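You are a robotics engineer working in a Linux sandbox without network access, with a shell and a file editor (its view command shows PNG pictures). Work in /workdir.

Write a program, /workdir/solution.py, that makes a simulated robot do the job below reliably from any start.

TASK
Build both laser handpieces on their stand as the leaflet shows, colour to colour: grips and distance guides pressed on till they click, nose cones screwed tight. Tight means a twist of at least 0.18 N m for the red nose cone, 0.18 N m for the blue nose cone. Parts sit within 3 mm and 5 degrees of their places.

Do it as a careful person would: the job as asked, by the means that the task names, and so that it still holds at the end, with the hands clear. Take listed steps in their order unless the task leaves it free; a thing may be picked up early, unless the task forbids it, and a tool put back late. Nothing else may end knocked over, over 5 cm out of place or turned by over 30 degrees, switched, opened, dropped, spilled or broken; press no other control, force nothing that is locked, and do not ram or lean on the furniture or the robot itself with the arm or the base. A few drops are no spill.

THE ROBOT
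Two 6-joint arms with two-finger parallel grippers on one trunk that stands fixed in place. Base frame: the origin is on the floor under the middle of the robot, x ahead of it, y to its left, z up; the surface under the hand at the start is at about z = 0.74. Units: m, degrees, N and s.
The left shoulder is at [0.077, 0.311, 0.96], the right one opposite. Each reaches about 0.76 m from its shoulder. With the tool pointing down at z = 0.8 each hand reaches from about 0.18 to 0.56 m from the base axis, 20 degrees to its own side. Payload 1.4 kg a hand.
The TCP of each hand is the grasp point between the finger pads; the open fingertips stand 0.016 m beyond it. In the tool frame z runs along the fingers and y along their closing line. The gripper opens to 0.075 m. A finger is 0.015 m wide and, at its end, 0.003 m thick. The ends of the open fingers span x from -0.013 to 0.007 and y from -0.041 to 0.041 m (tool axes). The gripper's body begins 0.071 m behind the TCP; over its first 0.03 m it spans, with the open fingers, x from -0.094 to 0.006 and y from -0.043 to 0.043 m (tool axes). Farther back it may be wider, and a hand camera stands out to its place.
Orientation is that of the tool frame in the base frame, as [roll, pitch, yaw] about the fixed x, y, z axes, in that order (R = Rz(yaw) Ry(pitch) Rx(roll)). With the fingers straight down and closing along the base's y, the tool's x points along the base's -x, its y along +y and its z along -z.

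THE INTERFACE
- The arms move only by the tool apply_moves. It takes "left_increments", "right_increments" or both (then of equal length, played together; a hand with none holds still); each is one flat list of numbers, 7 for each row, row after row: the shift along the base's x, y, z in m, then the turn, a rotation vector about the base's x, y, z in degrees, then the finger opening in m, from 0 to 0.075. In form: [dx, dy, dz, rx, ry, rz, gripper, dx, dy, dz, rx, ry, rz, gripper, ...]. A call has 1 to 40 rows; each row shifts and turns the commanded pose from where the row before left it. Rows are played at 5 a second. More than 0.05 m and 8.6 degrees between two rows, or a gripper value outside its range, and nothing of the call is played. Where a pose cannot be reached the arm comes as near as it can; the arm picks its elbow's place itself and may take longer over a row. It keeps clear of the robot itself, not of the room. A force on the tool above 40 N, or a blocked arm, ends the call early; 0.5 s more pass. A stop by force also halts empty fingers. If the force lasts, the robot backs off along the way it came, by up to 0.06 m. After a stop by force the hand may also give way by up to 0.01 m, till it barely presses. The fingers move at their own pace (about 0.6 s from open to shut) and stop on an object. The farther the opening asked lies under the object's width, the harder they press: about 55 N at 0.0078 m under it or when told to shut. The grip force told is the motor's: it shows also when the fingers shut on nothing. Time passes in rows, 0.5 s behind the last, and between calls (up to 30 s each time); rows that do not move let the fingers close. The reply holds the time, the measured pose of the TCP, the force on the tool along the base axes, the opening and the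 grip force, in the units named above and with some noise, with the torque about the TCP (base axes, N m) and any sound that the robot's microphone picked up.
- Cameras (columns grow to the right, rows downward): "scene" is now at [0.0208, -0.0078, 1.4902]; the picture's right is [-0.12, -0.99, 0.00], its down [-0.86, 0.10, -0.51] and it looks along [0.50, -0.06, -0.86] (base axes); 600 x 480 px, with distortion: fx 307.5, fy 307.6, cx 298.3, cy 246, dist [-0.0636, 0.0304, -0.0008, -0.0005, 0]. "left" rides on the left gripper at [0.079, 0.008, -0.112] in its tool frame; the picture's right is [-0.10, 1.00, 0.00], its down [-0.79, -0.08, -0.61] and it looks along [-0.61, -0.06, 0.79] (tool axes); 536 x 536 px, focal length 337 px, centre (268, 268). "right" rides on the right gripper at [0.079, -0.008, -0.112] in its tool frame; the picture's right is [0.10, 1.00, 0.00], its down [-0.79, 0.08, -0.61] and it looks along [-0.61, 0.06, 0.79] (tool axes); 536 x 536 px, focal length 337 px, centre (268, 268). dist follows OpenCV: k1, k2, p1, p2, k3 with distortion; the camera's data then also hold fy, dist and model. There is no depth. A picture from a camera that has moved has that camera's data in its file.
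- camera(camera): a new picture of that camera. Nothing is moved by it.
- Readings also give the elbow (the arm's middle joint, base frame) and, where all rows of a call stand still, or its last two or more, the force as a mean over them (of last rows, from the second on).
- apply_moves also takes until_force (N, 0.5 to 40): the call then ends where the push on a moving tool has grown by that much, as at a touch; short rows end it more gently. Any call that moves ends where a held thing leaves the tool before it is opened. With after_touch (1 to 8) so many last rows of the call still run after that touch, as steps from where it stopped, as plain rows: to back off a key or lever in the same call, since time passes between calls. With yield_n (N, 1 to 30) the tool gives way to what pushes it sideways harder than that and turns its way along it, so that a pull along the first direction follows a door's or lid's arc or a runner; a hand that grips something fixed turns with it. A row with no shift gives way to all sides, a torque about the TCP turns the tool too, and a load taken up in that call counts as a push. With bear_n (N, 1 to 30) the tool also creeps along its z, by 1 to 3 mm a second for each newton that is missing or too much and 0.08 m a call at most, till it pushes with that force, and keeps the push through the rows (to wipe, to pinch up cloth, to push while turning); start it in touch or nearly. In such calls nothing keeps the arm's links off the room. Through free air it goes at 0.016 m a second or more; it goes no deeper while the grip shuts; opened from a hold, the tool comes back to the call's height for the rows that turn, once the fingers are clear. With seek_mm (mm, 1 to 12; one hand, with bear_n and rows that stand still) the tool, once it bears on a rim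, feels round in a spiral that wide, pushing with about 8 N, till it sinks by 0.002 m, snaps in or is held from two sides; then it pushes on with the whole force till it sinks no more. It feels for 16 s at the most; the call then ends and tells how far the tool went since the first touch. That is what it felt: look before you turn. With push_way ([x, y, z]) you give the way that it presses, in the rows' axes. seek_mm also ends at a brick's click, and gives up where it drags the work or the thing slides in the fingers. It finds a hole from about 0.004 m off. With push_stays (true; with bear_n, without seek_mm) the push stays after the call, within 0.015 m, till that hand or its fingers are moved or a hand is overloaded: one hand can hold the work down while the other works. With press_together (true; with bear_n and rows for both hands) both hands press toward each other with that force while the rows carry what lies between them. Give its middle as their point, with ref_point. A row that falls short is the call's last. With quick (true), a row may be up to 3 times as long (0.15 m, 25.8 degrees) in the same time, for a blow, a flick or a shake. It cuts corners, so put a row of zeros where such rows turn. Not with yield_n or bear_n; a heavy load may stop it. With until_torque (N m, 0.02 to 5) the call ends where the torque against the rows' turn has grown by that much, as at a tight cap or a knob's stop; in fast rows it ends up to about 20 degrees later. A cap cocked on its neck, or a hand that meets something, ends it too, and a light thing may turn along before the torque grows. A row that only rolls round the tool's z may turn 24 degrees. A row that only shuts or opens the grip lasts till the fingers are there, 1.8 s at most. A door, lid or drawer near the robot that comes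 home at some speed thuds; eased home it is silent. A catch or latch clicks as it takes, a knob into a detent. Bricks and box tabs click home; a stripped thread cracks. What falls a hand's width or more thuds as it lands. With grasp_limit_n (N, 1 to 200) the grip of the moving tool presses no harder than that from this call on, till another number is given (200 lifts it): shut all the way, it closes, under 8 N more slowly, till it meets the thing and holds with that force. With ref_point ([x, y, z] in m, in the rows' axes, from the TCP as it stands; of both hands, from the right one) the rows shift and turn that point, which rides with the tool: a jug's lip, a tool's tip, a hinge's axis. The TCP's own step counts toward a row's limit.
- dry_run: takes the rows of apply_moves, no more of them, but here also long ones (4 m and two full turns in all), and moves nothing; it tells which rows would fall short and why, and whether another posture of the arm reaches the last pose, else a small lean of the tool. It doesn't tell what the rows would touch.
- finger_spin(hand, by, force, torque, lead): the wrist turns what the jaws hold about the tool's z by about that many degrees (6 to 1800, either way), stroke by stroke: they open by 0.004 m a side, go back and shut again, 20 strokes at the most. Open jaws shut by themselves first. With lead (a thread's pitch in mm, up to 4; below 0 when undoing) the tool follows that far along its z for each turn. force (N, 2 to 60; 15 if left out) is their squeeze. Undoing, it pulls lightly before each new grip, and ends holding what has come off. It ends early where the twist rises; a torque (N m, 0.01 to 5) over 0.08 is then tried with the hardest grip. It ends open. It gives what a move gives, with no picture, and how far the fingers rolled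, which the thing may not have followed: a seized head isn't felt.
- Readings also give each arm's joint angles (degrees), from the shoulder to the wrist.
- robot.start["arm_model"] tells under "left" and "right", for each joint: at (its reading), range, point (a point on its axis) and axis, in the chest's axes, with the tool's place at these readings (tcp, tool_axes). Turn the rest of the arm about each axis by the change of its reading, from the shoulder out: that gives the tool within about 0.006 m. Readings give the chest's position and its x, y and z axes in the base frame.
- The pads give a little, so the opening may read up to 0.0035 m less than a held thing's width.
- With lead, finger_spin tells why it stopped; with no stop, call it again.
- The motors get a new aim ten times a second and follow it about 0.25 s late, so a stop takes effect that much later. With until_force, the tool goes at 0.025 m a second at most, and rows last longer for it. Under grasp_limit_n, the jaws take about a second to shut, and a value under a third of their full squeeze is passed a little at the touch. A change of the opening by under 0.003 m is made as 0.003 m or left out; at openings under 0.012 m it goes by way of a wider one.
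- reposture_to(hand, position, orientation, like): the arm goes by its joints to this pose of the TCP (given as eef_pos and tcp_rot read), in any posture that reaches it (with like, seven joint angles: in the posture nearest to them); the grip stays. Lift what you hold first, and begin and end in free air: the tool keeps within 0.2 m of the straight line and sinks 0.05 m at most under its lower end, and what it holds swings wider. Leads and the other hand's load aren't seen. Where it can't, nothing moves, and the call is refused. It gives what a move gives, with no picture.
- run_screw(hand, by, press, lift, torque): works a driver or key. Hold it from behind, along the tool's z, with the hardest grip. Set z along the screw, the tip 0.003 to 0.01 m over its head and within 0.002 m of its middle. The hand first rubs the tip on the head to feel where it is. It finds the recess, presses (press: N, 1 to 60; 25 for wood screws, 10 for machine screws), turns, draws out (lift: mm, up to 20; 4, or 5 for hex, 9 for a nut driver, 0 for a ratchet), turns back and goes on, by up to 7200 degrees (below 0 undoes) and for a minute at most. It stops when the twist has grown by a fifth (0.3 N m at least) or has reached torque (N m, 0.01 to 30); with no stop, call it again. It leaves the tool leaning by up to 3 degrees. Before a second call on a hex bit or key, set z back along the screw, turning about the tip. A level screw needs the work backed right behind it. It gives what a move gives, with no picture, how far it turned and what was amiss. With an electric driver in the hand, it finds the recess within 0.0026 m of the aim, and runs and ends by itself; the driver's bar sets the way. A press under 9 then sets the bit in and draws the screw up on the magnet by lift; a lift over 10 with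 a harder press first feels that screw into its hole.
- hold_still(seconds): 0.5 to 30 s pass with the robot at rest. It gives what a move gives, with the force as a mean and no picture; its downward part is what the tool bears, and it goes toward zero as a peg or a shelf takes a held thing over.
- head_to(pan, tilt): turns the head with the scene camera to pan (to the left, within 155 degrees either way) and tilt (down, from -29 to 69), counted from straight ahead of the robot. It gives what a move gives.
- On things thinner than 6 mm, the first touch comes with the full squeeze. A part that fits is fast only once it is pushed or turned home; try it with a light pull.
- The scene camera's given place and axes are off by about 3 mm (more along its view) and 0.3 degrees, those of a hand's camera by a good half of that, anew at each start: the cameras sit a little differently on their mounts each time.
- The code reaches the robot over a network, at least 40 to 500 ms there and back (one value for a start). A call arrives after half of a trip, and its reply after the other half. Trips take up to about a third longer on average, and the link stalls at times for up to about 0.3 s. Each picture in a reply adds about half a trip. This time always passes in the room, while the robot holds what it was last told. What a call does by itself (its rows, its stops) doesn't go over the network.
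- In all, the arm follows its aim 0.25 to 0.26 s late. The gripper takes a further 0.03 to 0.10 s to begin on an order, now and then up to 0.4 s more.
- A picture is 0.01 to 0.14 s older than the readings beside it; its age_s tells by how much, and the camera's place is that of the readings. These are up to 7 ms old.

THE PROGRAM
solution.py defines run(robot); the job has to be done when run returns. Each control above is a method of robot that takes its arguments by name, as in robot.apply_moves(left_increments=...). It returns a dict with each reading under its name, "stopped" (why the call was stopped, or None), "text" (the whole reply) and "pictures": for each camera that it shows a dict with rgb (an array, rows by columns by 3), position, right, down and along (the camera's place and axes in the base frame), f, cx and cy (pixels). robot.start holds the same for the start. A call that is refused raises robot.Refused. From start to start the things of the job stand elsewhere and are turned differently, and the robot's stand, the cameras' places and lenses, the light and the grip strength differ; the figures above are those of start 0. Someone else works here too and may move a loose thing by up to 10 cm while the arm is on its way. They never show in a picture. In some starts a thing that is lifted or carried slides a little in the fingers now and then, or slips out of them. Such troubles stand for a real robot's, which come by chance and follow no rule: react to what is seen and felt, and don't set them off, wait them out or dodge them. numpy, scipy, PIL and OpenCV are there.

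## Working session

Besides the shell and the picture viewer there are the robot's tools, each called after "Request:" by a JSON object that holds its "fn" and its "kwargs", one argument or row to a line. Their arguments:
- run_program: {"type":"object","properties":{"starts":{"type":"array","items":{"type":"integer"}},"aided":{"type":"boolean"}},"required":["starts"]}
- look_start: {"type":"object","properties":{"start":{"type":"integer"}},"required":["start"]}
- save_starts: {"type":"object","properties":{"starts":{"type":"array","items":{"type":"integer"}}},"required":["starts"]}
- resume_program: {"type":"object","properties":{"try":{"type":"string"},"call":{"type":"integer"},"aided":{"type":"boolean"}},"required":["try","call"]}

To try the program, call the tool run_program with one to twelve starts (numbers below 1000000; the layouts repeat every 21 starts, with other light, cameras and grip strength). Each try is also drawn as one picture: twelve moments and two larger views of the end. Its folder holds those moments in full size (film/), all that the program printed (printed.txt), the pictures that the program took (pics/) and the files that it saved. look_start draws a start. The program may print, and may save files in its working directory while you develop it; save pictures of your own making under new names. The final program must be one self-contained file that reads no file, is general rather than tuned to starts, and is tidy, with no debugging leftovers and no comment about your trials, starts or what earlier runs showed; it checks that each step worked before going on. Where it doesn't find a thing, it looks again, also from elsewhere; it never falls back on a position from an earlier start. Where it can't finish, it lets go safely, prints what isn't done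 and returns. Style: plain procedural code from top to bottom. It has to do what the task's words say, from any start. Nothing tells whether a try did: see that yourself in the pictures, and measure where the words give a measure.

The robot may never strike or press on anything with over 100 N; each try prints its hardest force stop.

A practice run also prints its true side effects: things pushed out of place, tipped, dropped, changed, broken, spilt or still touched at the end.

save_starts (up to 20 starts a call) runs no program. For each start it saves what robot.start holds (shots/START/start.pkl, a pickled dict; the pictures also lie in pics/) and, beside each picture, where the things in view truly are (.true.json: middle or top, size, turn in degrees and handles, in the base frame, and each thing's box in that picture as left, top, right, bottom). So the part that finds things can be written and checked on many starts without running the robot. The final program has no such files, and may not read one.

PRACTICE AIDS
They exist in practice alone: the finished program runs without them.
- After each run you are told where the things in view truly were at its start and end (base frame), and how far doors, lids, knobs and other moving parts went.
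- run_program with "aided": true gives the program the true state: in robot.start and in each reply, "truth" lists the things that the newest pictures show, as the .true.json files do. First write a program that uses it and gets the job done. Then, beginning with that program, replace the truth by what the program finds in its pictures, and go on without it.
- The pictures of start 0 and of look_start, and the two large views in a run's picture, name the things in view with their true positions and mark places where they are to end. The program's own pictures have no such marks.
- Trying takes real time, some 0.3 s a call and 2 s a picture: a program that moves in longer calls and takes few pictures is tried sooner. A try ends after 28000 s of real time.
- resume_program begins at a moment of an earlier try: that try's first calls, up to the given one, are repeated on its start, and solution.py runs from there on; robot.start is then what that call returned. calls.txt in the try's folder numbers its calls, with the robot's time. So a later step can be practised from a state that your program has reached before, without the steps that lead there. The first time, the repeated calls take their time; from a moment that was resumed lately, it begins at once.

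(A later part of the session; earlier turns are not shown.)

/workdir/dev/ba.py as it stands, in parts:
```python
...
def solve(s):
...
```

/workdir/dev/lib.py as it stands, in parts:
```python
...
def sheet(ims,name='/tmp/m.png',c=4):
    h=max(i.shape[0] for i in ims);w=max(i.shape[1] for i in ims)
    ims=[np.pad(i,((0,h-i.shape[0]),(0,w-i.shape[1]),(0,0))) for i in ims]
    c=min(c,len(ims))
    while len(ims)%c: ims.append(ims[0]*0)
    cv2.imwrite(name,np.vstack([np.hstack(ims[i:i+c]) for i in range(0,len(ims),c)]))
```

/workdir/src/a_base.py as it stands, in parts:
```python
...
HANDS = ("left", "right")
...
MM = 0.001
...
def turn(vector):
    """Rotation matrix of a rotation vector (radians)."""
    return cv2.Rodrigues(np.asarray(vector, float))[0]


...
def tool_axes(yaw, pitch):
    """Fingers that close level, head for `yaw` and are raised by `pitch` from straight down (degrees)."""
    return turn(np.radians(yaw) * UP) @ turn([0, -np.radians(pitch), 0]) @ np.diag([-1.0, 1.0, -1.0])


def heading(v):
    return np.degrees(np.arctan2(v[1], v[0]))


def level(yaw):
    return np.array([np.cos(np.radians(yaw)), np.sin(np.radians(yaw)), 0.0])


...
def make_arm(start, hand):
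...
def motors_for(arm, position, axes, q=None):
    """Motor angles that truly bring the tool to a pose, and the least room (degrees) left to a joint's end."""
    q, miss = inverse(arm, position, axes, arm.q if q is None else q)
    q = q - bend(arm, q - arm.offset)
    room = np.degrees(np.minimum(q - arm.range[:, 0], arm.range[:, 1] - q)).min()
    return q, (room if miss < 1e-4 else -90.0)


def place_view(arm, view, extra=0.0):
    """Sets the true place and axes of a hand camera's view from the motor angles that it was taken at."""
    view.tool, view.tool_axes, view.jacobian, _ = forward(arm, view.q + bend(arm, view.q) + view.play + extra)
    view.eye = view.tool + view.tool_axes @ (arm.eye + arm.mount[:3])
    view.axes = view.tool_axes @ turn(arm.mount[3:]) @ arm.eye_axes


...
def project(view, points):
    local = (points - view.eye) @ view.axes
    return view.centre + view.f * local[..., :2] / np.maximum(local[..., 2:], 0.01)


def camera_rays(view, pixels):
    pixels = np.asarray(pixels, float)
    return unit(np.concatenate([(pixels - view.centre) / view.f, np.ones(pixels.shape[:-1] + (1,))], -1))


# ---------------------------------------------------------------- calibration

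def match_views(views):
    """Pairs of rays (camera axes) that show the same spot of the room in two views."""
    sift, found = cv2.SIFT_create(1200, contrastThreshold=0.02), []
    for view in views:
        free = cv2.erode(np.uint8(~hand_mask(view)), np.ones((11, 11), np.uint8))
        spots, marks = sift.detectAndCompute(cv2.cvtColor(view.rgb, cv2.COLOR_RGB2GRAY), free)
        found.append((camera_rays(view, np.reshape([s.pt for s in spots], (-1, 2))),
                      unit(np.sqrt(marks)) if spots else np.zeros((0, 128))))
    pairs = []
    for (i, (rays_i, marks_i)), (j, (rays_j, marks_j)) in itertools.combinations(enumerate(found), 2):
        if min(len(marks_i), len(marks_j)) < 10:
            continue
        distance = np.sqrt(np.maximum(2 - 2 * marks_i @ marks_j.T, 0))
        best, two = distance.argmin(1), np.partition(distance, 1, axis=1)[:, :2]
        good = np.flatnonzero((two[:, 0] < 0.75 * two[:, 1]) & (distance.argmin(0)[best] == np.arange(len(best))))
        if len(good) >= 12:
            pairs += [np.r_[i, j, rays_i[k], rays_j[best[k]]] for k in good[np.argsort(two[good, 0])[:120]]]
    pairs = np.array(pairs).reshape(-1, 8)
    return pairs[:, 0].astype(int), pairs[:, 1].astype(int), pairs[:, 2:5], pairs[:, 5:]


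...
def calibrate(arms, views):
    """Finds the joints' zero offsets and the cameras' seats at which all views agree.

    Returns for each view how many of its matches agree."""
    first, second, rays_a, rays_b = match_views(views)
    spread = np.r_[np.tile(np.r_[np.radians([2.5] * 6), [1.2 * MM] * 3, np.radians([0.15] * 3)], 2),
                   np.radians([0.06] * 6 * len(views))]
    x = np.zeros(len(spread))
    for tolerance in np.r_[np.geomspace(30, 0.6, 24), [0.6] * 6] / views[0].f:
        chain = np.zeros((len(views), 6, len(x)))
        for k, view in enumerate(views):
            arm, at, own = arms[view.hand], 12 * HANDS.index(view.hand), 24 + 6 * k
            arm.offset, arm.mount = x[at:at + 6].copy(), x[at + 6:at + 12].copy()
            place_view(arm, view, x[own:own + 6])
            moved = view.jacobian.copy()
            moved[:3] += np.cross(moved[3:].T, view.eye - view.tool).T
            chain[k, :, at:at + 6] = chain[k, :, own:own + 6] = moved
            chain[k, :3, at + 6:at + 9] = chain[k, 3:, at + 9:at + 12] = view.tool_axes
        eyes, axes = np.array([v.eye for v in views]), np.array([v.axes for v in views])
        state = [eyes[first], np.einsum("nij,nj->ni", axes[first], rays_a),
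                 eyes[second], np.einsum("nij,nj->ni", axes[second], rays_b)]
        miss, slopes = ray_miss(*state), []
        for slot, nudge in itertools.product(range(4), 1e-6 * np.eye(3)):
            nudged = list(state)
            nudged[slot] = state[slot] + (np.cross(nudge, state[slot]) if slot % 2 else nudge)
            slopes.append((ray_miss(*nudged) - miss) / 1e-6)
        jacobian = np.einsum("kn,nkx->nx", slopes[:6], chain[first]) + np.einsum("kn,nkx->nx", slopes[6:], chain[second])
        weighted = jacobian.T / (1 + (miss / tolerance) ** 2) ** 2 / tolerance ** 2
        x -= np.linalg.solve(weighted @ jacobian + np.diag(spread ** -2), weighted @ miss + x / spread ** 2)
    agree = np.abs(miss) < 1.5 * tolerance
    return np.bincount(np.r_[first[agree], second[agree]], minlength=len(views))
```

View /tmp/m.png

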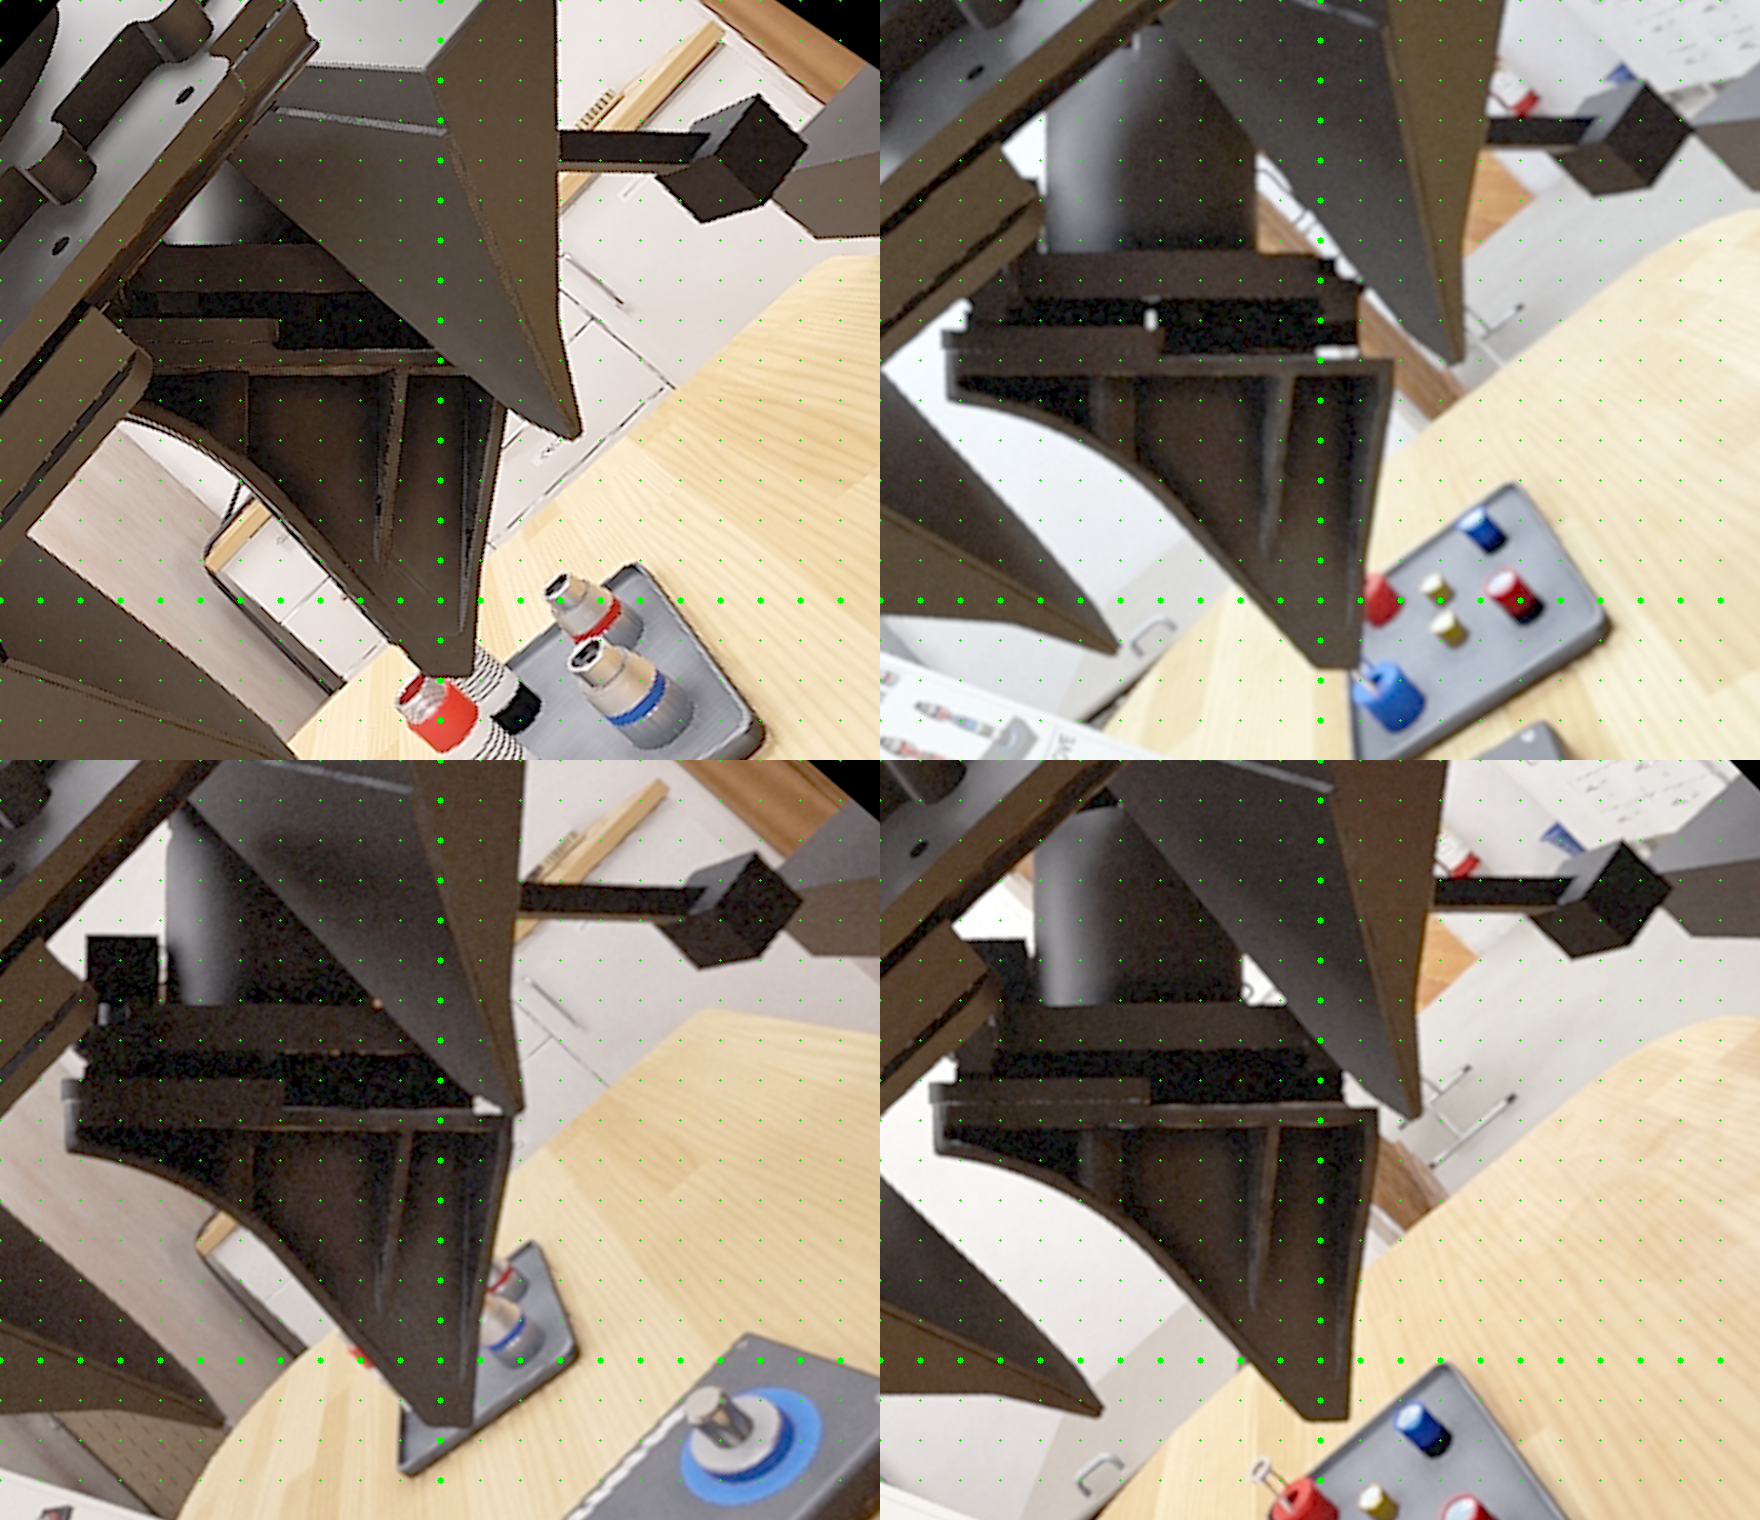

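```bash
cd /workdir && ls shots/0 shots/0/pics && cat > /tmp/r.py <<'E'
exec(open('/workdir/dev/lib.py').read())
st=pickle.load(open('shots/0/start.pkl','rb'))
arms={h:make_arm(st,h) for h in HANDS}
print(np.degrees(arms['left'].range).T)
BASE={h:arms[h].points[0] for h in HANDS};print(BASE)
def best(arm,p):
    y0=heading(p-BASE[arm.hand])
    for pitch in range(0,90,5):
        q,room=motors_for(arm,p+0.012*level(y0),tool_axes(y0,pitch))
        if room>4: return pitch
    return 99
for s in range(21):
    T={}
    for f in glob.glob(f'shots/{s}/pics/*.true.json'):
        j=json.load(open(f))
        for t in (j['things'] if isinstance(j,dict) else j): T[t['name']]=t
    c=np.array(T['handpiece stand']['centre']);yaw=T['handpiece stand']['yaw']
    out=[]
    for k in (1,-1):
        p=c+k*0.06*level(yaw)
        out.append((np.round(p[:2],2),[(round(np.linalg.norm((p-BASE[h])[:2]),3),best(arms[h],np.r_[p[:2],z])) for h,z in (('left',0.88),('right',0.94))]))
    g=[best(arms['left'],np.r_[T[n]['centre'][:2],0.83]) for n in T if n.endswith('grip')]
    o=[best(arms['right'],np.r_[T[n]['centre'][:2],0.79]) for n in T if n.endswith('guide')]
    l=T.get('handpiece leaflet')
    print(s,yaw,str(out).replace('np.float64','').replace('array',''),g,o,l and l['centre'][:2],l and l['yaw'])
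E
python3 /tmp/r.py
```

```text
shots/0:
pics
start.pkl

shots/0/pics:
000_left.json
000_left.png
000_left.true.json
000_right.json
000_right.png
000_right.true.json
000_scene.json
000_scene.png
000_scene.true.json
[[-148.  -88.    2.  -88.    2. -118.]
 [ 173.  118.  175.   88.  178.  118.]]
{'left': array([0.06, 0.3 , 0.92]), 'right': array([ 0.06, -0.3 ,  0.92])}
0 168.0 [(([0.46, 0.06]), [((0.464), 5), ((0.537), 25)]), (([0.57, 0.04]), [((0.579), 30), ((0.614), 45)])] [15, 10] [10, 15] None None
1 -61.0 [(([ 0.56, -0.04]), [((0.606), 35), ((0.566), 35)]), (([0.5 , 0.07]), [((0.502), 15), ((0.575), 35)])] [15, 10] [10, 15] None None
2 14.0 [(([0.57, 0.04]), [((0.571), 30), ((0.615), 45)]), (([0.45, 0.01]), [((0.486), 10), ((0.504), 20)])] [15, 10] [10, 15] None None
3 -76.0 [(([0.46, 0.01]), [((0.496), 15), ((0.505), 20)]), (([0.43, 0.12]), [((0.411), 0), ((0.564), 35)])] [10, 10] [10, 15] None None
4 -142.0 [(([ 0.45, -0.02]), [((0.503), 15), ((0.477), 15)]), (([0.54, 0.05]), [((0.541), 25), ((0.597), 40)])] [15, 10] [10, 15] None None
5 30.0 [(([0.49, 0.18]), [((0.449), 5), ((0.642), 50)]), (([0.39, 0.12]), [((0.375), 0), ((0.529), 25)])] [15, 20] [15, 20] None None
6 -91.0 [(([ 0.49, -0.1 ]), [((0.587), 35), ((0.477), 15)]), (([0.49, 0.02]), [((0.516), 15), ((0.541), 30)])] [5, 0] [0, 0] [0.704, -0.019] -85.0
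7 -152.0 [(([ 0.45, -0.04]), [((0.514), 15), ((0.472), 15)]), (([0.56, 0.02]), [((0.569), 30), ((0.591), 40)])] [15, 10] [10, 15] None None
8 -3.0 [(([ 0.58, -0.04]), [((0.617), 40), ((0.58), 35)]), (([ 0.46, -0.03]), [((0.517), 15), ((0.48), 15)])] [10, 15] [10, 15] None None
9 59.0 [(([0.53, 0.02]), [((0.549), 25), ((0.569), 35)]), (([ 0.47, -0.08]), [((0.561), 25), ((0.463), 10)])] [5, 0] [0, 0] None None
10 -103.0 [(([ 0.47, -0.05]), [((0.545), 25), ((0.482), 15)]), (([0.5 , 0.06]), [((0.501), 15), ((0.572), 35)])] [10, 15] [10, 15] None None
11 162.0 [(([0.4 , 0.12]), [((0.384), 0), ((0.538), 25)]), (([0.51, 0.08]), [((0.502), 15), ((0.592), 40)])] [10, 15] [15, 20] None None
12 107.0 [(([ 0.47, -0.02]), [((0.523), 20), ((0.494), 20)]), (([ 0.5 , -0.14]), [((0.625), 40), ((0.473), 15)])] [10, 0] [0, 0] [0.739, -0.158] -82.0
13 -127.0 [(([ 0.46, -0.05]), [((0.531), 20), ((0.469), 15)]), (([0.53, 0.04]), [((0.535), 20), ((0.583), 35)])] [15, 10] [10, 15] None None
14 -57.0 [(([ 0.49, -0.  ]), [((0.527), 20), ((0.526), 25)]), (([0.43, 0.1 ]), [((0.418), 0), ((0.543), 30)])] [0, 0] [0, 5] None None
15 111.0 [(([ 0.52, -0.03]), [((0.566), 30), ((0.534), 25)]), (([ 0.56, -0.14]), [((0.669), 55), ((0.528), 25)])] [15, 10] [15, 10] None None
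16 -12.0 [(([ 0.57, -0.15]), [((0.685), 55), ((0.533), 25)]), (([ 0.46, -0.13]), [((0.584), 30), ((0.431), 5)])] [25, 15] [15, 10] None None
17 5.0 [(([0.58, 0.  ]), [((0.6), 35), ((0.604), 40)]), (([ 0.46, -0.01]), [((0.506), 15), ((0.498), 20)])] [15, 10] [10, 10] None None
18 -155.0 [(([ 0.45, -0.  ]), [((0.493), 10), ((0.488), 15)]), (([0.56, 0.05]), [((0.558), 25), ((0.605), 40)])] [15, 10] [10, 15] None None
19 11.0 [(([0.58, 0.05]), [((0.579), 30), ((0.63), 45)]), (([0.47, 0.03]), [((0.488), 10), ((0.522), 25)])] [10] [10, 15] None None
20 29.0 [(([0.56, 0.09]), [((0.547), 25), ((0.633), 50)]), (([0.46, 0.03]), [((0.482), 10), ((0.515), 20)])] [15, 10] [10, 15] None None
```

```bash
cd /workdir && cat > /tmp/hm.py <<'E'
FINGER = [[(7.5, 0, 16), (-3, 0, 16), (7.5, 3, 16), (-3, 3, 16), (8.5, 4.5, 0), (-40, 0, -26), (10, 0, -26), (10, 13, -26)],
          [(-40, 0, -26), (10, 0, -26), (10, 13, -26), (-62, 0, -43), (13, 0, -62), (13, 28, -56), (13, 28, -66), (-62, 28, -60)],
          [(-62, 0, -43), (-92, 0, -50), (-92, 0, -66), (13, 0, -62), (13, 28, -66), (-92, 28, -60)]]
BODY = [(x, y, z) for x in (-94, 10) for y in (-46, 46) for z in (-62, -92)]


def hand_mask(view):
    """The pixels that the view's own hand covers."""
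    mask = np.zeros(view.rgb.shape[:2], np.uint8)
    pieces = [BODY] + [(np.array(piece) + [0, view.grip / 2 / MM, 0]) * [1, side, 1] for piece in FINGER for side in (1, -1)]
    for piece in pieces:
        pixels = project(view, view.tool + MM * np.array(piece) @ view.tool_axes.T)
        cv2.fillConvexPoly(mask, cv2.convexHull(np.int32(np.round(pixels))), 1)
    return cv2.dilate(mask, np.ones((7, 7), np.uint8)) > 0
E
cat > /tmp/v.py <<'E'
exec(open('/workdir/dev/lib.py').read())
exec(open('/tmp/hm.py').read())
ims=[]
D=pickle.load(open(f'dev/cal/c6.pkl','rb'))
vs=[(p[0],D['arms']) for p in D['fing']]
D=pickle.load(open(f'runs/006_start0/log.pkl','rb'))
print(type(D['close']),type(D['close'][0]))
vs+=[(v,D['arms']) for t,v in D['close'] if t in('g0.0','g0.05')]
for v,arms in vs:
    place_view(arms[v.hand],v)
    im=np.uint8(255*(v.rgb/255.)**0.6)[...,::-1].copy()
    c,_=cv2.findContours(np.uint8(hand_mask(v)),cv2.RETR_LIST,cv2.CHAIN_APPROX_NONE)
    cv2.drawContours(im,c,-1,(0,255,0));ims.append(im[::-1,::-1][:380])
sheet(ims,c=3)
E
python3 /tmp/v.py
```

```text
<class 'list'> <class 'types.SimpleNamespace'>Traceback (most recent call last):
  File "/tmp/v.py", line 8, in <module>
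    vs+=[(v,D['arms']) for t,v in D['close'] if t in('g0.0','g0.05')]
                           ^^^
TypeError: cannot unpack non-iterable types.SimpleNamespace object
```

View /tmp/m.png

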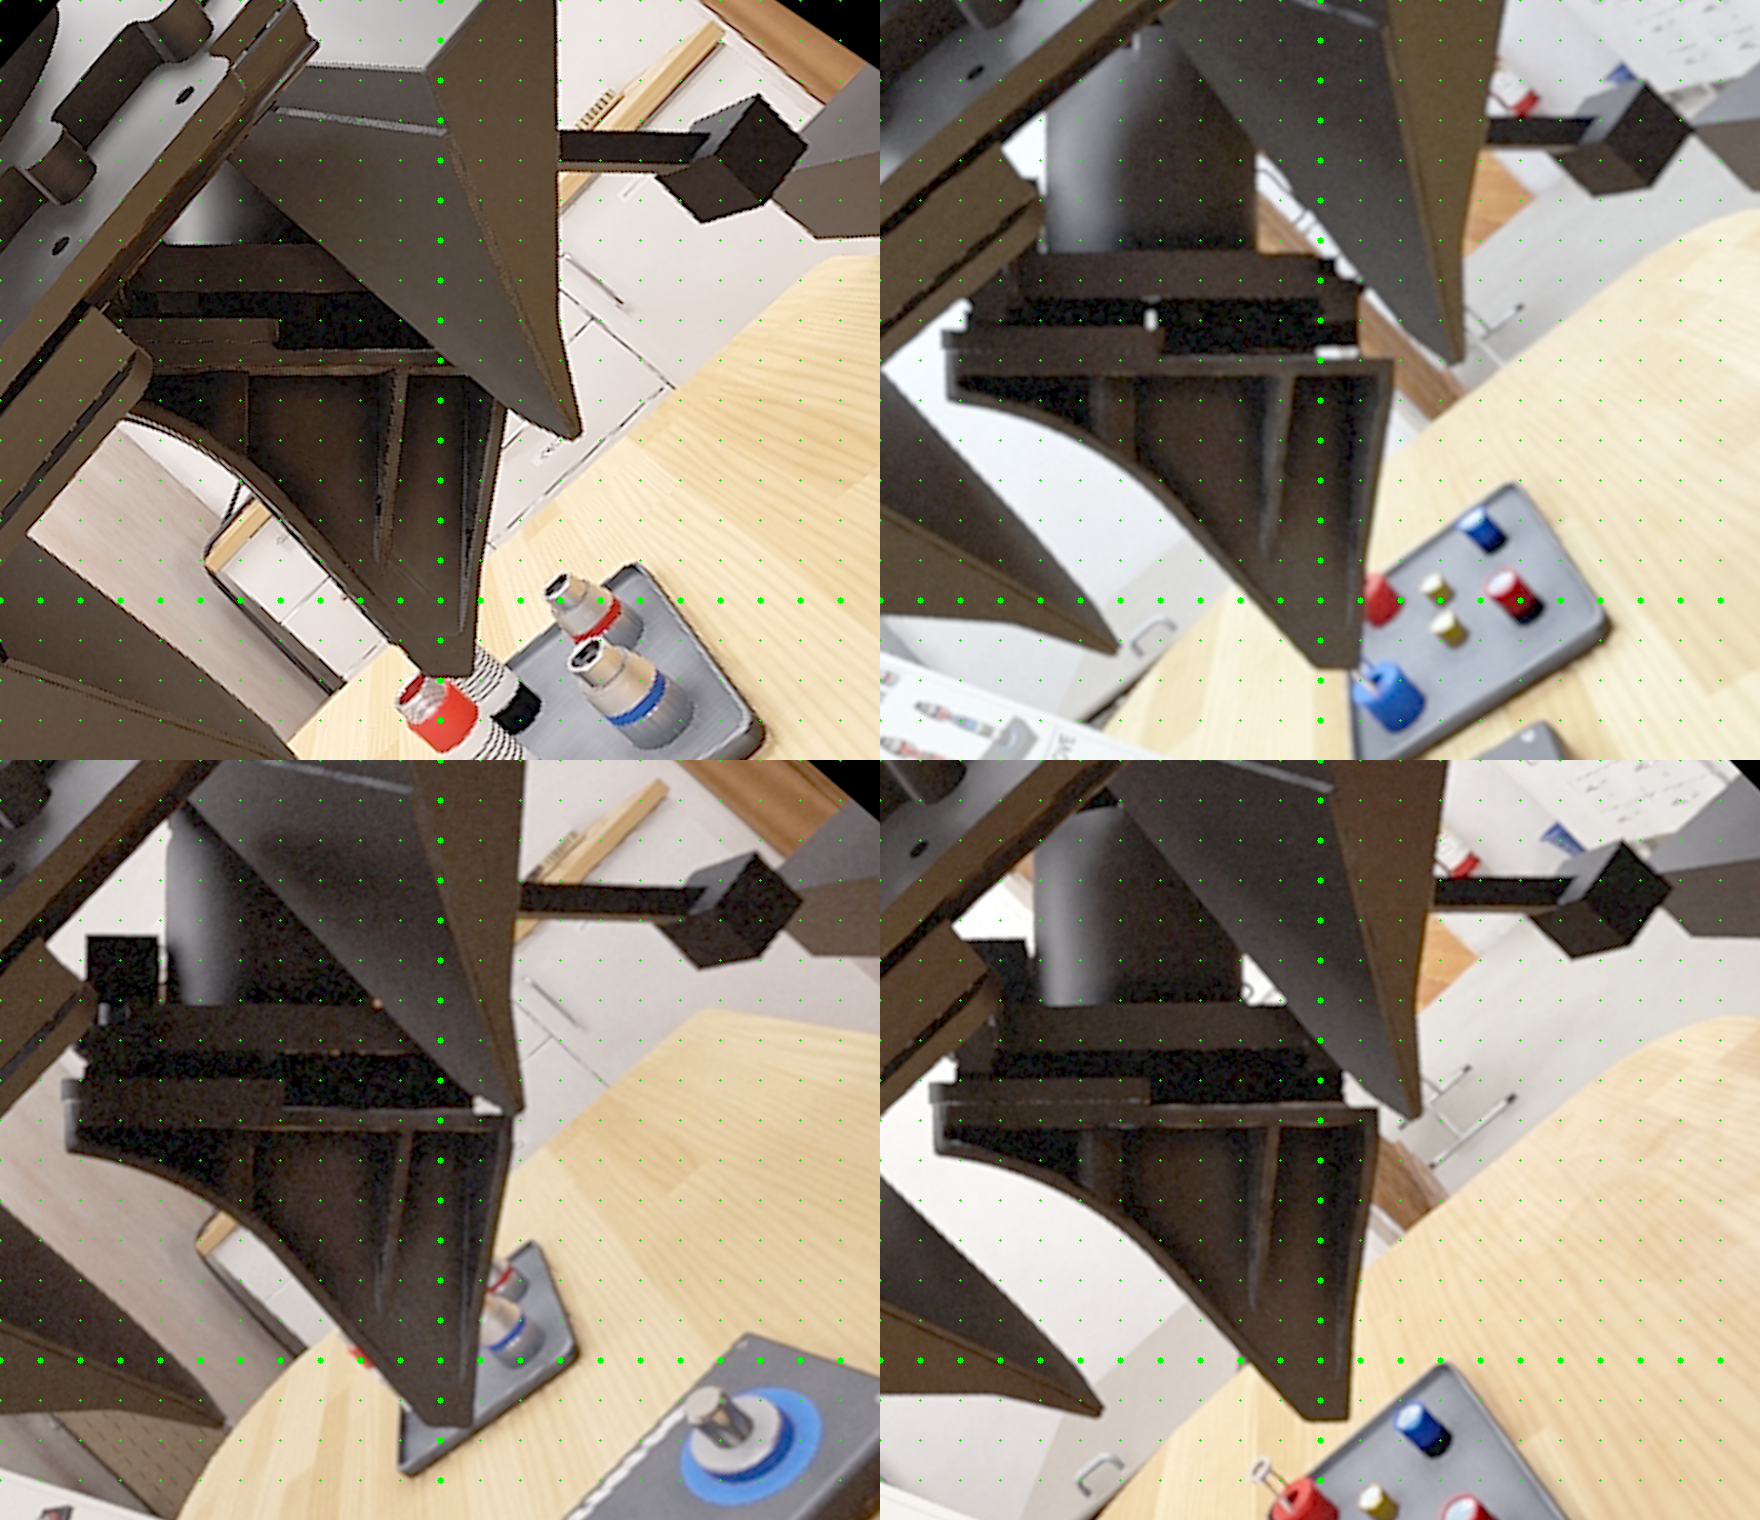

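```bash
cd /workdir && sed -i "s/for t,v in D\['close'\] if t in/for v in D['close'] if v.tag in/" /tmp/v.py && python3 /tmp/v.py
```

```text
<class 'list'> <class 'types.SimpleNamespace'>
```

View /tmp/m.png

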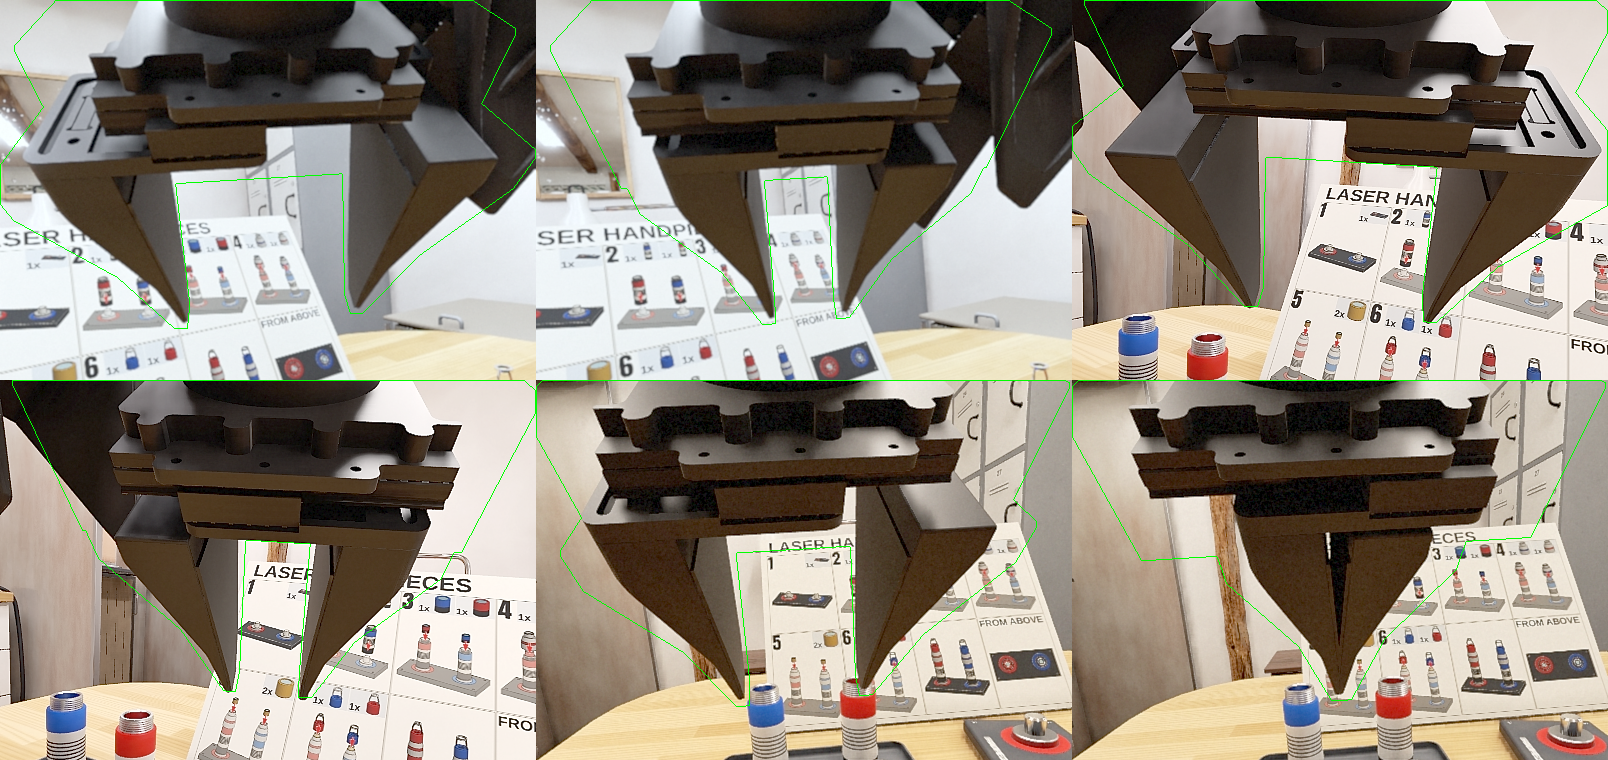

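```bash
cd /workdir && python3 - <<'E'
s=open('src/a_base.py').read()
hm='''FINGER = [[(7.5, 0, 16), (-3, 0, 16), (7.5, 3, 16), (-3, 3, 16), (8.5, 4, 0), (-40, 0, -26), (10, 0, -26), (10, 12, -26)],
          [(-40, 0, -26), (10, 0, -26), (10, 12, -26), (-62, 0, -43), (13, 0, -62), (13, 24, -56), (13, 24, -66), (-62, 24, -60)],
          [(-62, 0, -43), (-92, 0, -50), (-92, 0, -66), (13, 0, -62), (13, 24, -66), (-92, 24, -60)]]
BODY = [(x, y, z) for x in (-94, 8) for y in (-43, 43) for z in (-64, -92)]


def hand_mask(view):
    """The pixels that the view's own hand covers."""
    mask = np.zeros(view.rgb.shape[:2], np.uint8)
    pieces = [BODY] + [(np.array(piece) + [0, view.grip / 2 / MM, 0]) * [1, side, 1] for piece in FINGER for side in (1, -1)]
    for piece in pieces:
        pixels = project(view, view.tool + MM * np.array(piece) @ view.tool_axes.T)
        cv2.fillConvexPoly(mask, cv2.convexHull(np.int32(np.round(pixels))), 1)
    return cv2.dilate(mask, np.ones((3, 3), np.uint8)) > 0


'''
s=s.replace("# ---------------------------------------------------------------- calibration\n\n","# ---------------------------------------------------------------- calibration\n\n"+hm)
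open('src/a_base.py','w').write(s)
E
cat > /tmp/v.py <<'E'
exec(open('/workdir/dev/lib.py').read())
ims=[]
for s in [1,3,5,6,9]:
  D=pickle.load(open(f'dev/cal/c{s}.pkl','rb'))
  for h in HANDS:
    vs=[v for v in D['views'] if v.hand==h]
    g=np.percentile([cv2.cvtColor(v.rgb,cv2.COLOR_RGB2GRAY) for v in vs],70,axis=0)
    a=D['arms'][h];a.mount*=0;v=vs[0];place_view(a,v)
    for side in (1,-1):
        c=project(v,v.tool+v.tool_axes@np.array([0.0075,side*0.039,0.016]))
        x,y=np.round(c).astype(int)
        im=cv2.resize(np.uint8(g[y-10:y+40,x-25:x+25]),None,fx=6,fy=6,interpolation=cv2.INTER_CUBIC);im=cv2.cvtColor(im,cv2.COLOR_GRAY2BGR)
        for P in FINGER[0]:
            p=(project(v,v.tool+v.tool_axes@((np.array(P)+[0,37.5,0])*[1,side,1]*MM))-[x-25,y-10]+0.5)*6
            cv2.circle(im,tuple(p.round().astype(int)),2,(0,255,0),-1)
        ims.append(im)
sheet(ims,c=4)
E
python3 /tmp/v.py
```

```text
(no output)
```

View /tmp/m.png

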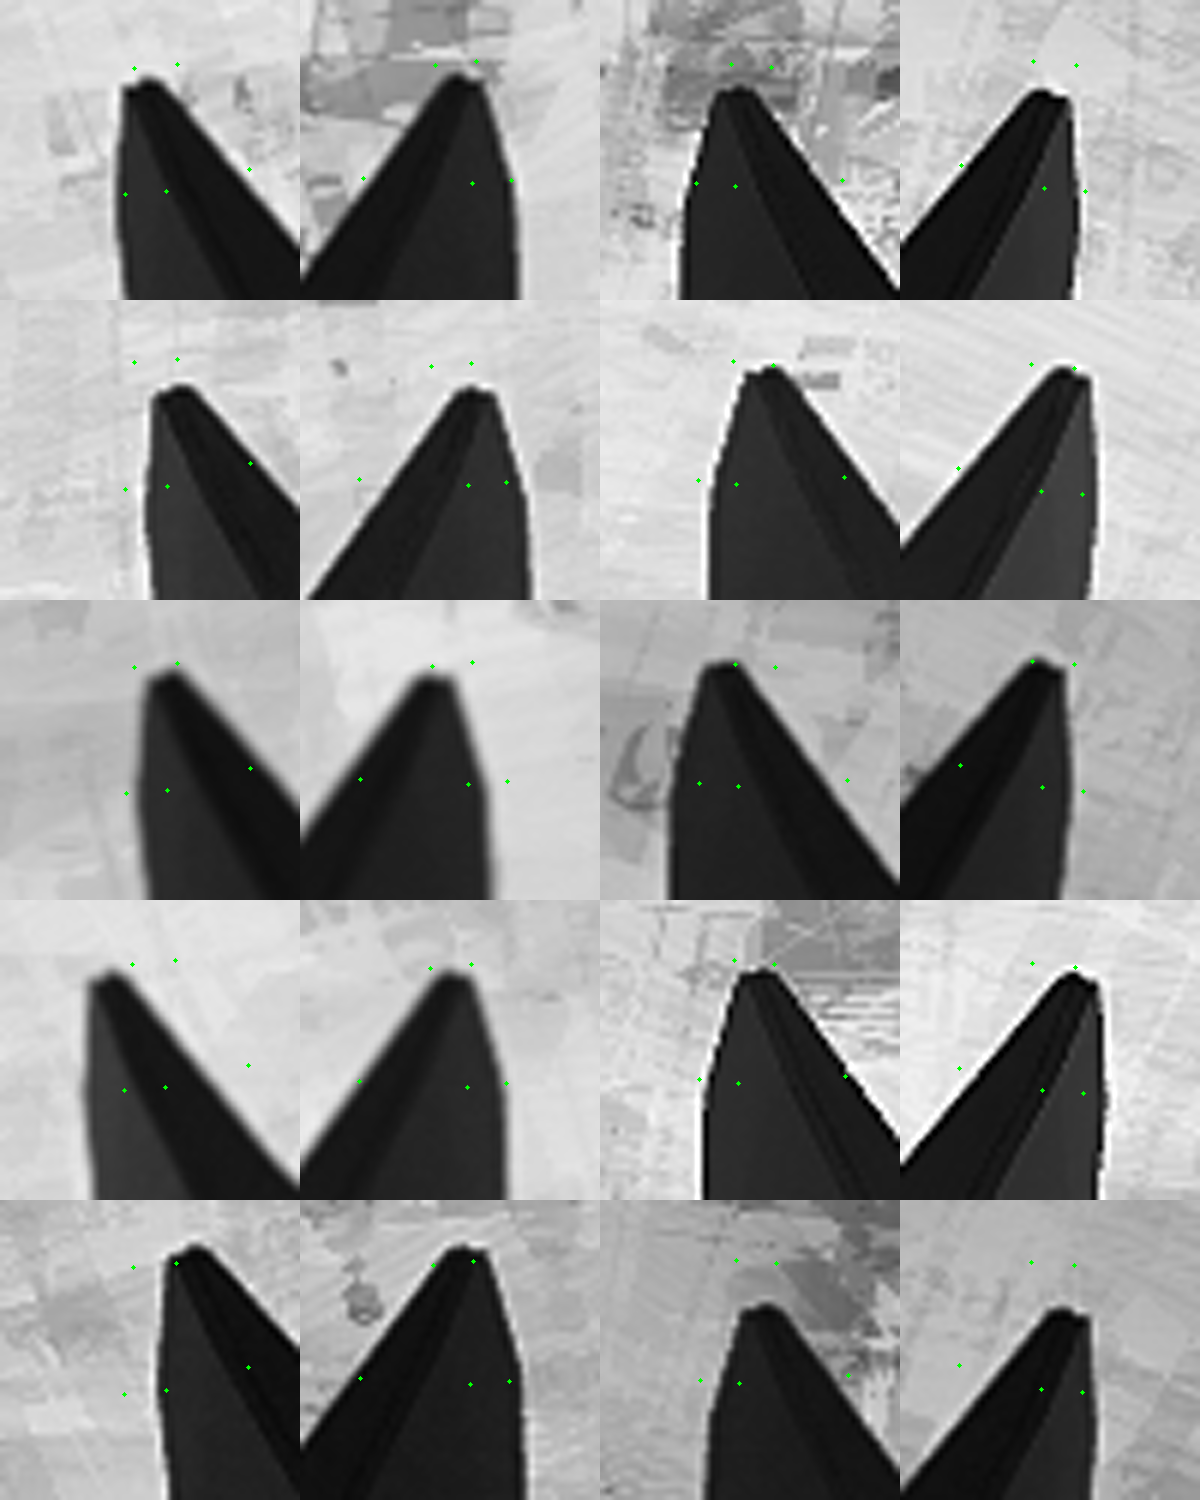

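```bash
cd /workdir && cat > /tmp/tip.py <<'E'
def find_fingertips(views):
    """The rays (camera axes) to the ends of the two open fingers, from their outline against many backgrounds."""
    view, rays = views[0], []
    grey = np.percentile([cv2.cvtColor(v.rgb, cv2.COLOR_RGB2GRAY) for v in views], 80, axis=0).astype(np.float32)
    for side in (1, -1):
        guess = project(view, view.tool + view.tool_axes @ (FINGERTIP * [1, side, 1]))
        grid = guess + np.stack(np.meshgrid(np.arange(-24, 24, 0.2), np.arange(-16, 32, 0.2)), -1)
        patch = cv2.remap(grey, grid.astype(np.float32), None, cv2.INTER_LINEAR)
        dark = np.uint8(patch < 0.6 * np.percentile(patch, 10) + 0.4 * np.percentile(patch, 75))
        _, labels, sizes, _ = cv2.connectedComponentsWithStats(cv2.morphologyEx(dark, cv2.MORPH_OPEN, np.ones((15, 15))))
        finger = grid[labels == 1 + sizes[1:, cv2.CC_STAT_AREA].argmax()]
        rays.append(camera_rays(view, finger[np.argsort(finger[:, 1])[:1500]].mean(0)))
    return np.array(rays)
E
cat > /tmp/v.py <<'E'
exec(open('/workdir/dev/lib.py').read())
exec(open('/tmp/tip.py').read())
FINGERTIP=np.array([0.0075,0.039,0.012])
R={h:[] for h in HANDS}
for s in [1,3,5,6,9,11,12,14,16,19]:
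  D=pickle.load(open(f'dev/cal/c{s}.pkl','rb'))
  for h in HANDS:
    vs=[v for v in D['views'] if v.hand==h][:7]
    a=D['arms'][h];m=a.mount.copy()
    rays=find_fingertips(vs)
    out=[]
    for mm in (0*m,m):
        eye=a.eye+mm[:3];d=rays@(turn(mm[3:])@a.eye_axes).T
        P=eye+d*((0.006-eye[0])/d[:,0])[:,None]
        out+=[(P[0,1]-P[1,1])/2,(P[0,1]+P[1,1])/2,P[:,2].mean(),P[0,2]-P[1,2]]
    R[h].append(np.array(out)*1000)
for h in HANDS: print(np.array(R[h]));print(np.mean(R[h],0),np.std(R[h],0))
E
python3 /tmp/v.py
```

```text
[[38.45 -0.15 13.08  0.1  39.03 -0.34 14.5   0.04]
 [38.51  1.51 11.3  -0.21 38.59  0.22 11.54 -0.23]
 [40.25 -0.28 13.52  0.07 39.78 -0.5  14.84 -0.07]
 [37.56 -1.51 13.73 -0.38 38.41 -0.93 12.5  -0.07]
 [40.73  1.66 17.23 -0.18 38.98  0.27 12.24 -0.21]
 [38.56 -0.22 13.27 -0.18 38.64 -0.12 11.47 -0.06]
 [38.23 -0.02 12.75  0.01 39.02 -0.2  14.57 -0.09]
 [37.74 -0.3   9.6  -0.51 38.66  0.52 13.48 -0.48]
 [37.63  1.3  11.69 -0.25 38.37 -0.01 13.05 -0.04]
 [40.33 -0.9  18.71 -0.43 39.55 -0.57 16.58 -0.53]]
[38.8   0.11 13.49 -0.2  38.9  -0.16 13.48 -0.17] [1.13 1.   2.55 0.2  0.44 0.42 1.56 0.18]
[[38.38 -0.71 11.54  0.7  39.09  0.05 13.86  0.51]
 [39.37  1.13 14.7  -0.02 39.83  0.6  17.92  0.11]
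 [38.67 -1.57 15.05  0.07 39.09 -0.71 15.18  0.18]
 [38.59  1.01 14.12  0.23 39.9   0.71 19.25  0.3 ]
 [37.92  0.76  9.12  0.06 39.3  -0.12 15.93  0.1 ]
 [38.54  0.58 10.77  0.08 39.9   0.51 17.85 -0.  ]
 [40.37  1.09 12.22 -0.02 39.19  0.14 12.1   0.  ]
 [37.51 -2.31  8.51 -0.41 38.42 -1.64 11.01 -0.38]
 [37.49  0.18  9.63  0.18 38.73 -0.43 13.83  0.25]
 [36.58 -0.39  6.81  0.05 38.44 -0.03 11.78  0.09]]
[38.34 -0.02 11.25  0.09 39.19 -0.09 14.87  0.12] [1.   1.13 2.65 0.26 0.53 0.67 2.7  0.22]
```

```bash
cd /workdir && python3 - <<'E'
s=open('src/a_base.py').read()
tip=open('/tmp/tip.py').read()
s=s.replace("def match_views(views):",tip+"\n\ndef match_views(views):")
s=s.replace("BODY = [","FINGERTIP = np.array([6.0, 38.6, 12.8]) * MM\nBODY = [")
s=s.replace("""    x = np.zeros(len(spread))
""","""    x = np.zeros(len(spread))
    normal, pull = np.diag(spread ** -2), np.zeros(len(x))
    for at, arm in zip((6, 18), arms.values()):
        tips = find_fingertips([view for view in views if view.hand == arm.hand]) @ arm.eye_axes.T
        for ray, way in zip(tips, FINGERTIP * [[1, 1, 1], [1, -1, 1]] - arm.eye):
            across = np.cross(ray, np.eye(3))
            slope = np.c_[across, across @ np.cross(way, np.eye(3))] / (0.15 * MM)
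            normal[at:at + 6, at:at + 6] += slope.T @ slope
            pull[at:at + 6] += slope.T @ across @ way / (0.15 * MM)
""")
s=s.replace("x -= np.linalg.solve(weighted @ jacobian + np.diag(spread ** -2), weighted @ miss + x / spread ** 2)","x -= np.linalg.solve(weighted @ jacobian + normal, weighted @ miss + normal @ x - pull)")
open('src/a_base.py','w').write(s)
E
cat > /tmp/cal8.py <<'E'
exec(open('/workdir/dev/lib.py').read())
for s in [1,3,5,6,9,11,12,14,16,19]:
    D=pickle.load(open(f'runs/008_start{s}/log.pkl','rb'))
    t=time.time();n=calibrate(D['arms'],D['views'])
    print(s,n.sum(),round(time.time()-t,1))
    for h in HANDS:
        a=D['arms'][h];v=[v for v in D['views'] if v.hand==h]
        r=find_fingertips(v);px=v[0].centre+v[0].f*r[:,:2]/r[:,2:]
        print('  ',h,np.degrees(a.offset),a.mount[:3]*1000,np.degrees(a.mount[3:]),(project(v[0],v[0].tool+(FINGERTIP*[[1,1,1],[1,-1,1]])@v[0].tool_axes.T)-px).ravel())
    pickle.dump(D,open(f'dev/cal/c{s}.pkl','wb'))
E
python3 /tmp/cal8.py
```

```text
1 6598 2.2
   left [-0.84  0.38  0.49  1.08  0.13 -0.03] [ 0.13  0.08 -0.87] [-0.05  0.08  0.01] [-0.04  0.    0.05  0.03]
   right [ 0.86  0.28  0.57 -0.95  0.21  1.35] [0.4  0.42 0.22] [-0.2   0.06  0.1 ] [-0.18  0.19  0.2  -0.24]
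3 4522 1.9
   left [-0.57  0.07  1.5   0.96 -0.58  1.03] [ 0.12 -1.38  0.84] [0.04 0.07 0.01] [-0.12 -0.12  0.1  -0.08]
   right [ 0.55  1.12 -0.07  1.28  0.15  1.5 ] [-1.37 -0.65  0.34] [0.11 0.06 0.02] [-0.11  0.14  0.05  0.19]
5 6526 2.1
   left [-0.43  0.15  0.59  1.48  0.28  1.69] [-2.9  -0.2   3.68] [-0.09  0.11  0.  ] [-0.34  0.06  0.42  0.01]
   right [ 0.75  0.01  0.41 -0.17 -0.1  -1.45] [-0.29  1.51 -2.06] [-0.01  0.07 -0.  ] [0.1  0.08 0.01 0.  ]
6 7242 2.3
   left [ 2.66 -0.42  0.6  -3.11  1.57 -1.89] [ 1.96  1.96 -4.16] [ 0.15 -0.   -0.02] [ 0.22 -0.18  0.03 -0.05]
   right [-1.66  0.55  0.06  2.76  0.91  0.43] [-0.2  -0.86 -1.44] [0.04 0.14 0.03] [-0.01  0.19 -0.02  0.11]
9 6218 2.4
   left [ 0.39  0.45  0.11  2.9   1.03 -0.05] [-3.38 -1.89  1.94] [ 0.05 -0.08 -0.  ] [-0.35 -0.1   0.32  0.03]
   right [ 0.06  0.64  0.41  2.34  0.4  -1.8 ] [ 0.95 -0.73  1.18] [0.06 0.21 0.04] [-0.04  0.09  0.07  0.04]
11 9082 2.6
   left [ 0.57  0.4   0.35 -1.07  1.51 -0.95] [-0.02  0.36 -0.96] [ 0.06  0.1  -0.02] [-0.22 -0.02  0.25 -0.11]
   right [-0.3   0.89  0.19 -0.61 -0.82  0.68] [-0.03 -0.73  1.53] [-0.06  0.13  0.01] [-0.13  0.11  0.13  0.14]
12 6300 2.5
   left [ 0.19  0.45  0.49 -2.9  -0.49  0.45] [ 0.53 -0.06 -1.27] [-0.07  0.08  0.  ] [ 0.03 -0.01 -0.    0.1 ]
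   right [-1.14  0.31  0.82 -1.58 -1.67  0.42] [-2.79 -0.57  5.45] [ 0.06 -0.02  0.04] [-0.52 -0.12  0.39  0.01]
14 5918 2.2
   left [-1.71  0.61  0.2   2.16 -0.69 -1.9 ] [1.14 0.4  0.2 ] [ 0.04  0.24 -0.13] [-0.07 -0.17 -0.15  0.16]
   right [ 1.29  0.28  0.43 -1.59 -0.84  2.13] [1.86 1.93 0.54] [-0.01  0.13 -0.07] [ 0.   -0.19  0.17  0.14]
16 4816 2.2
   left [ 0.78  0.29  0.42 -0.46  0.15 -2.07] [ 1.43 -0.63 -2.06] [0.23 0.15 0.01] [ 0.17 -0.03 -0.12  0.05]
   right [-0.92  0.63  0.5   1.45 -0.27  1.17] [ 2.05 -0.21 -0.47] [0.05 0.06 0.08] [ 0.06  0.14  0.03 -0.08]
19 6018 2.3
   left [-0.16  0.46  0.35  1.97 -2.93 -2.17] [-3.14  0.4  -0.39] [-0.06  0.08  0.03] [-0.05  0.17  0.07 -0.02]
   right [ 0.28  0.46  0.19  3.88  2.79 -3.12] [ 3.85 -0.   -0.7 ] [-0.    0.07  0.  ] [ 0.04 -0.09  0.01 -0.09]
```

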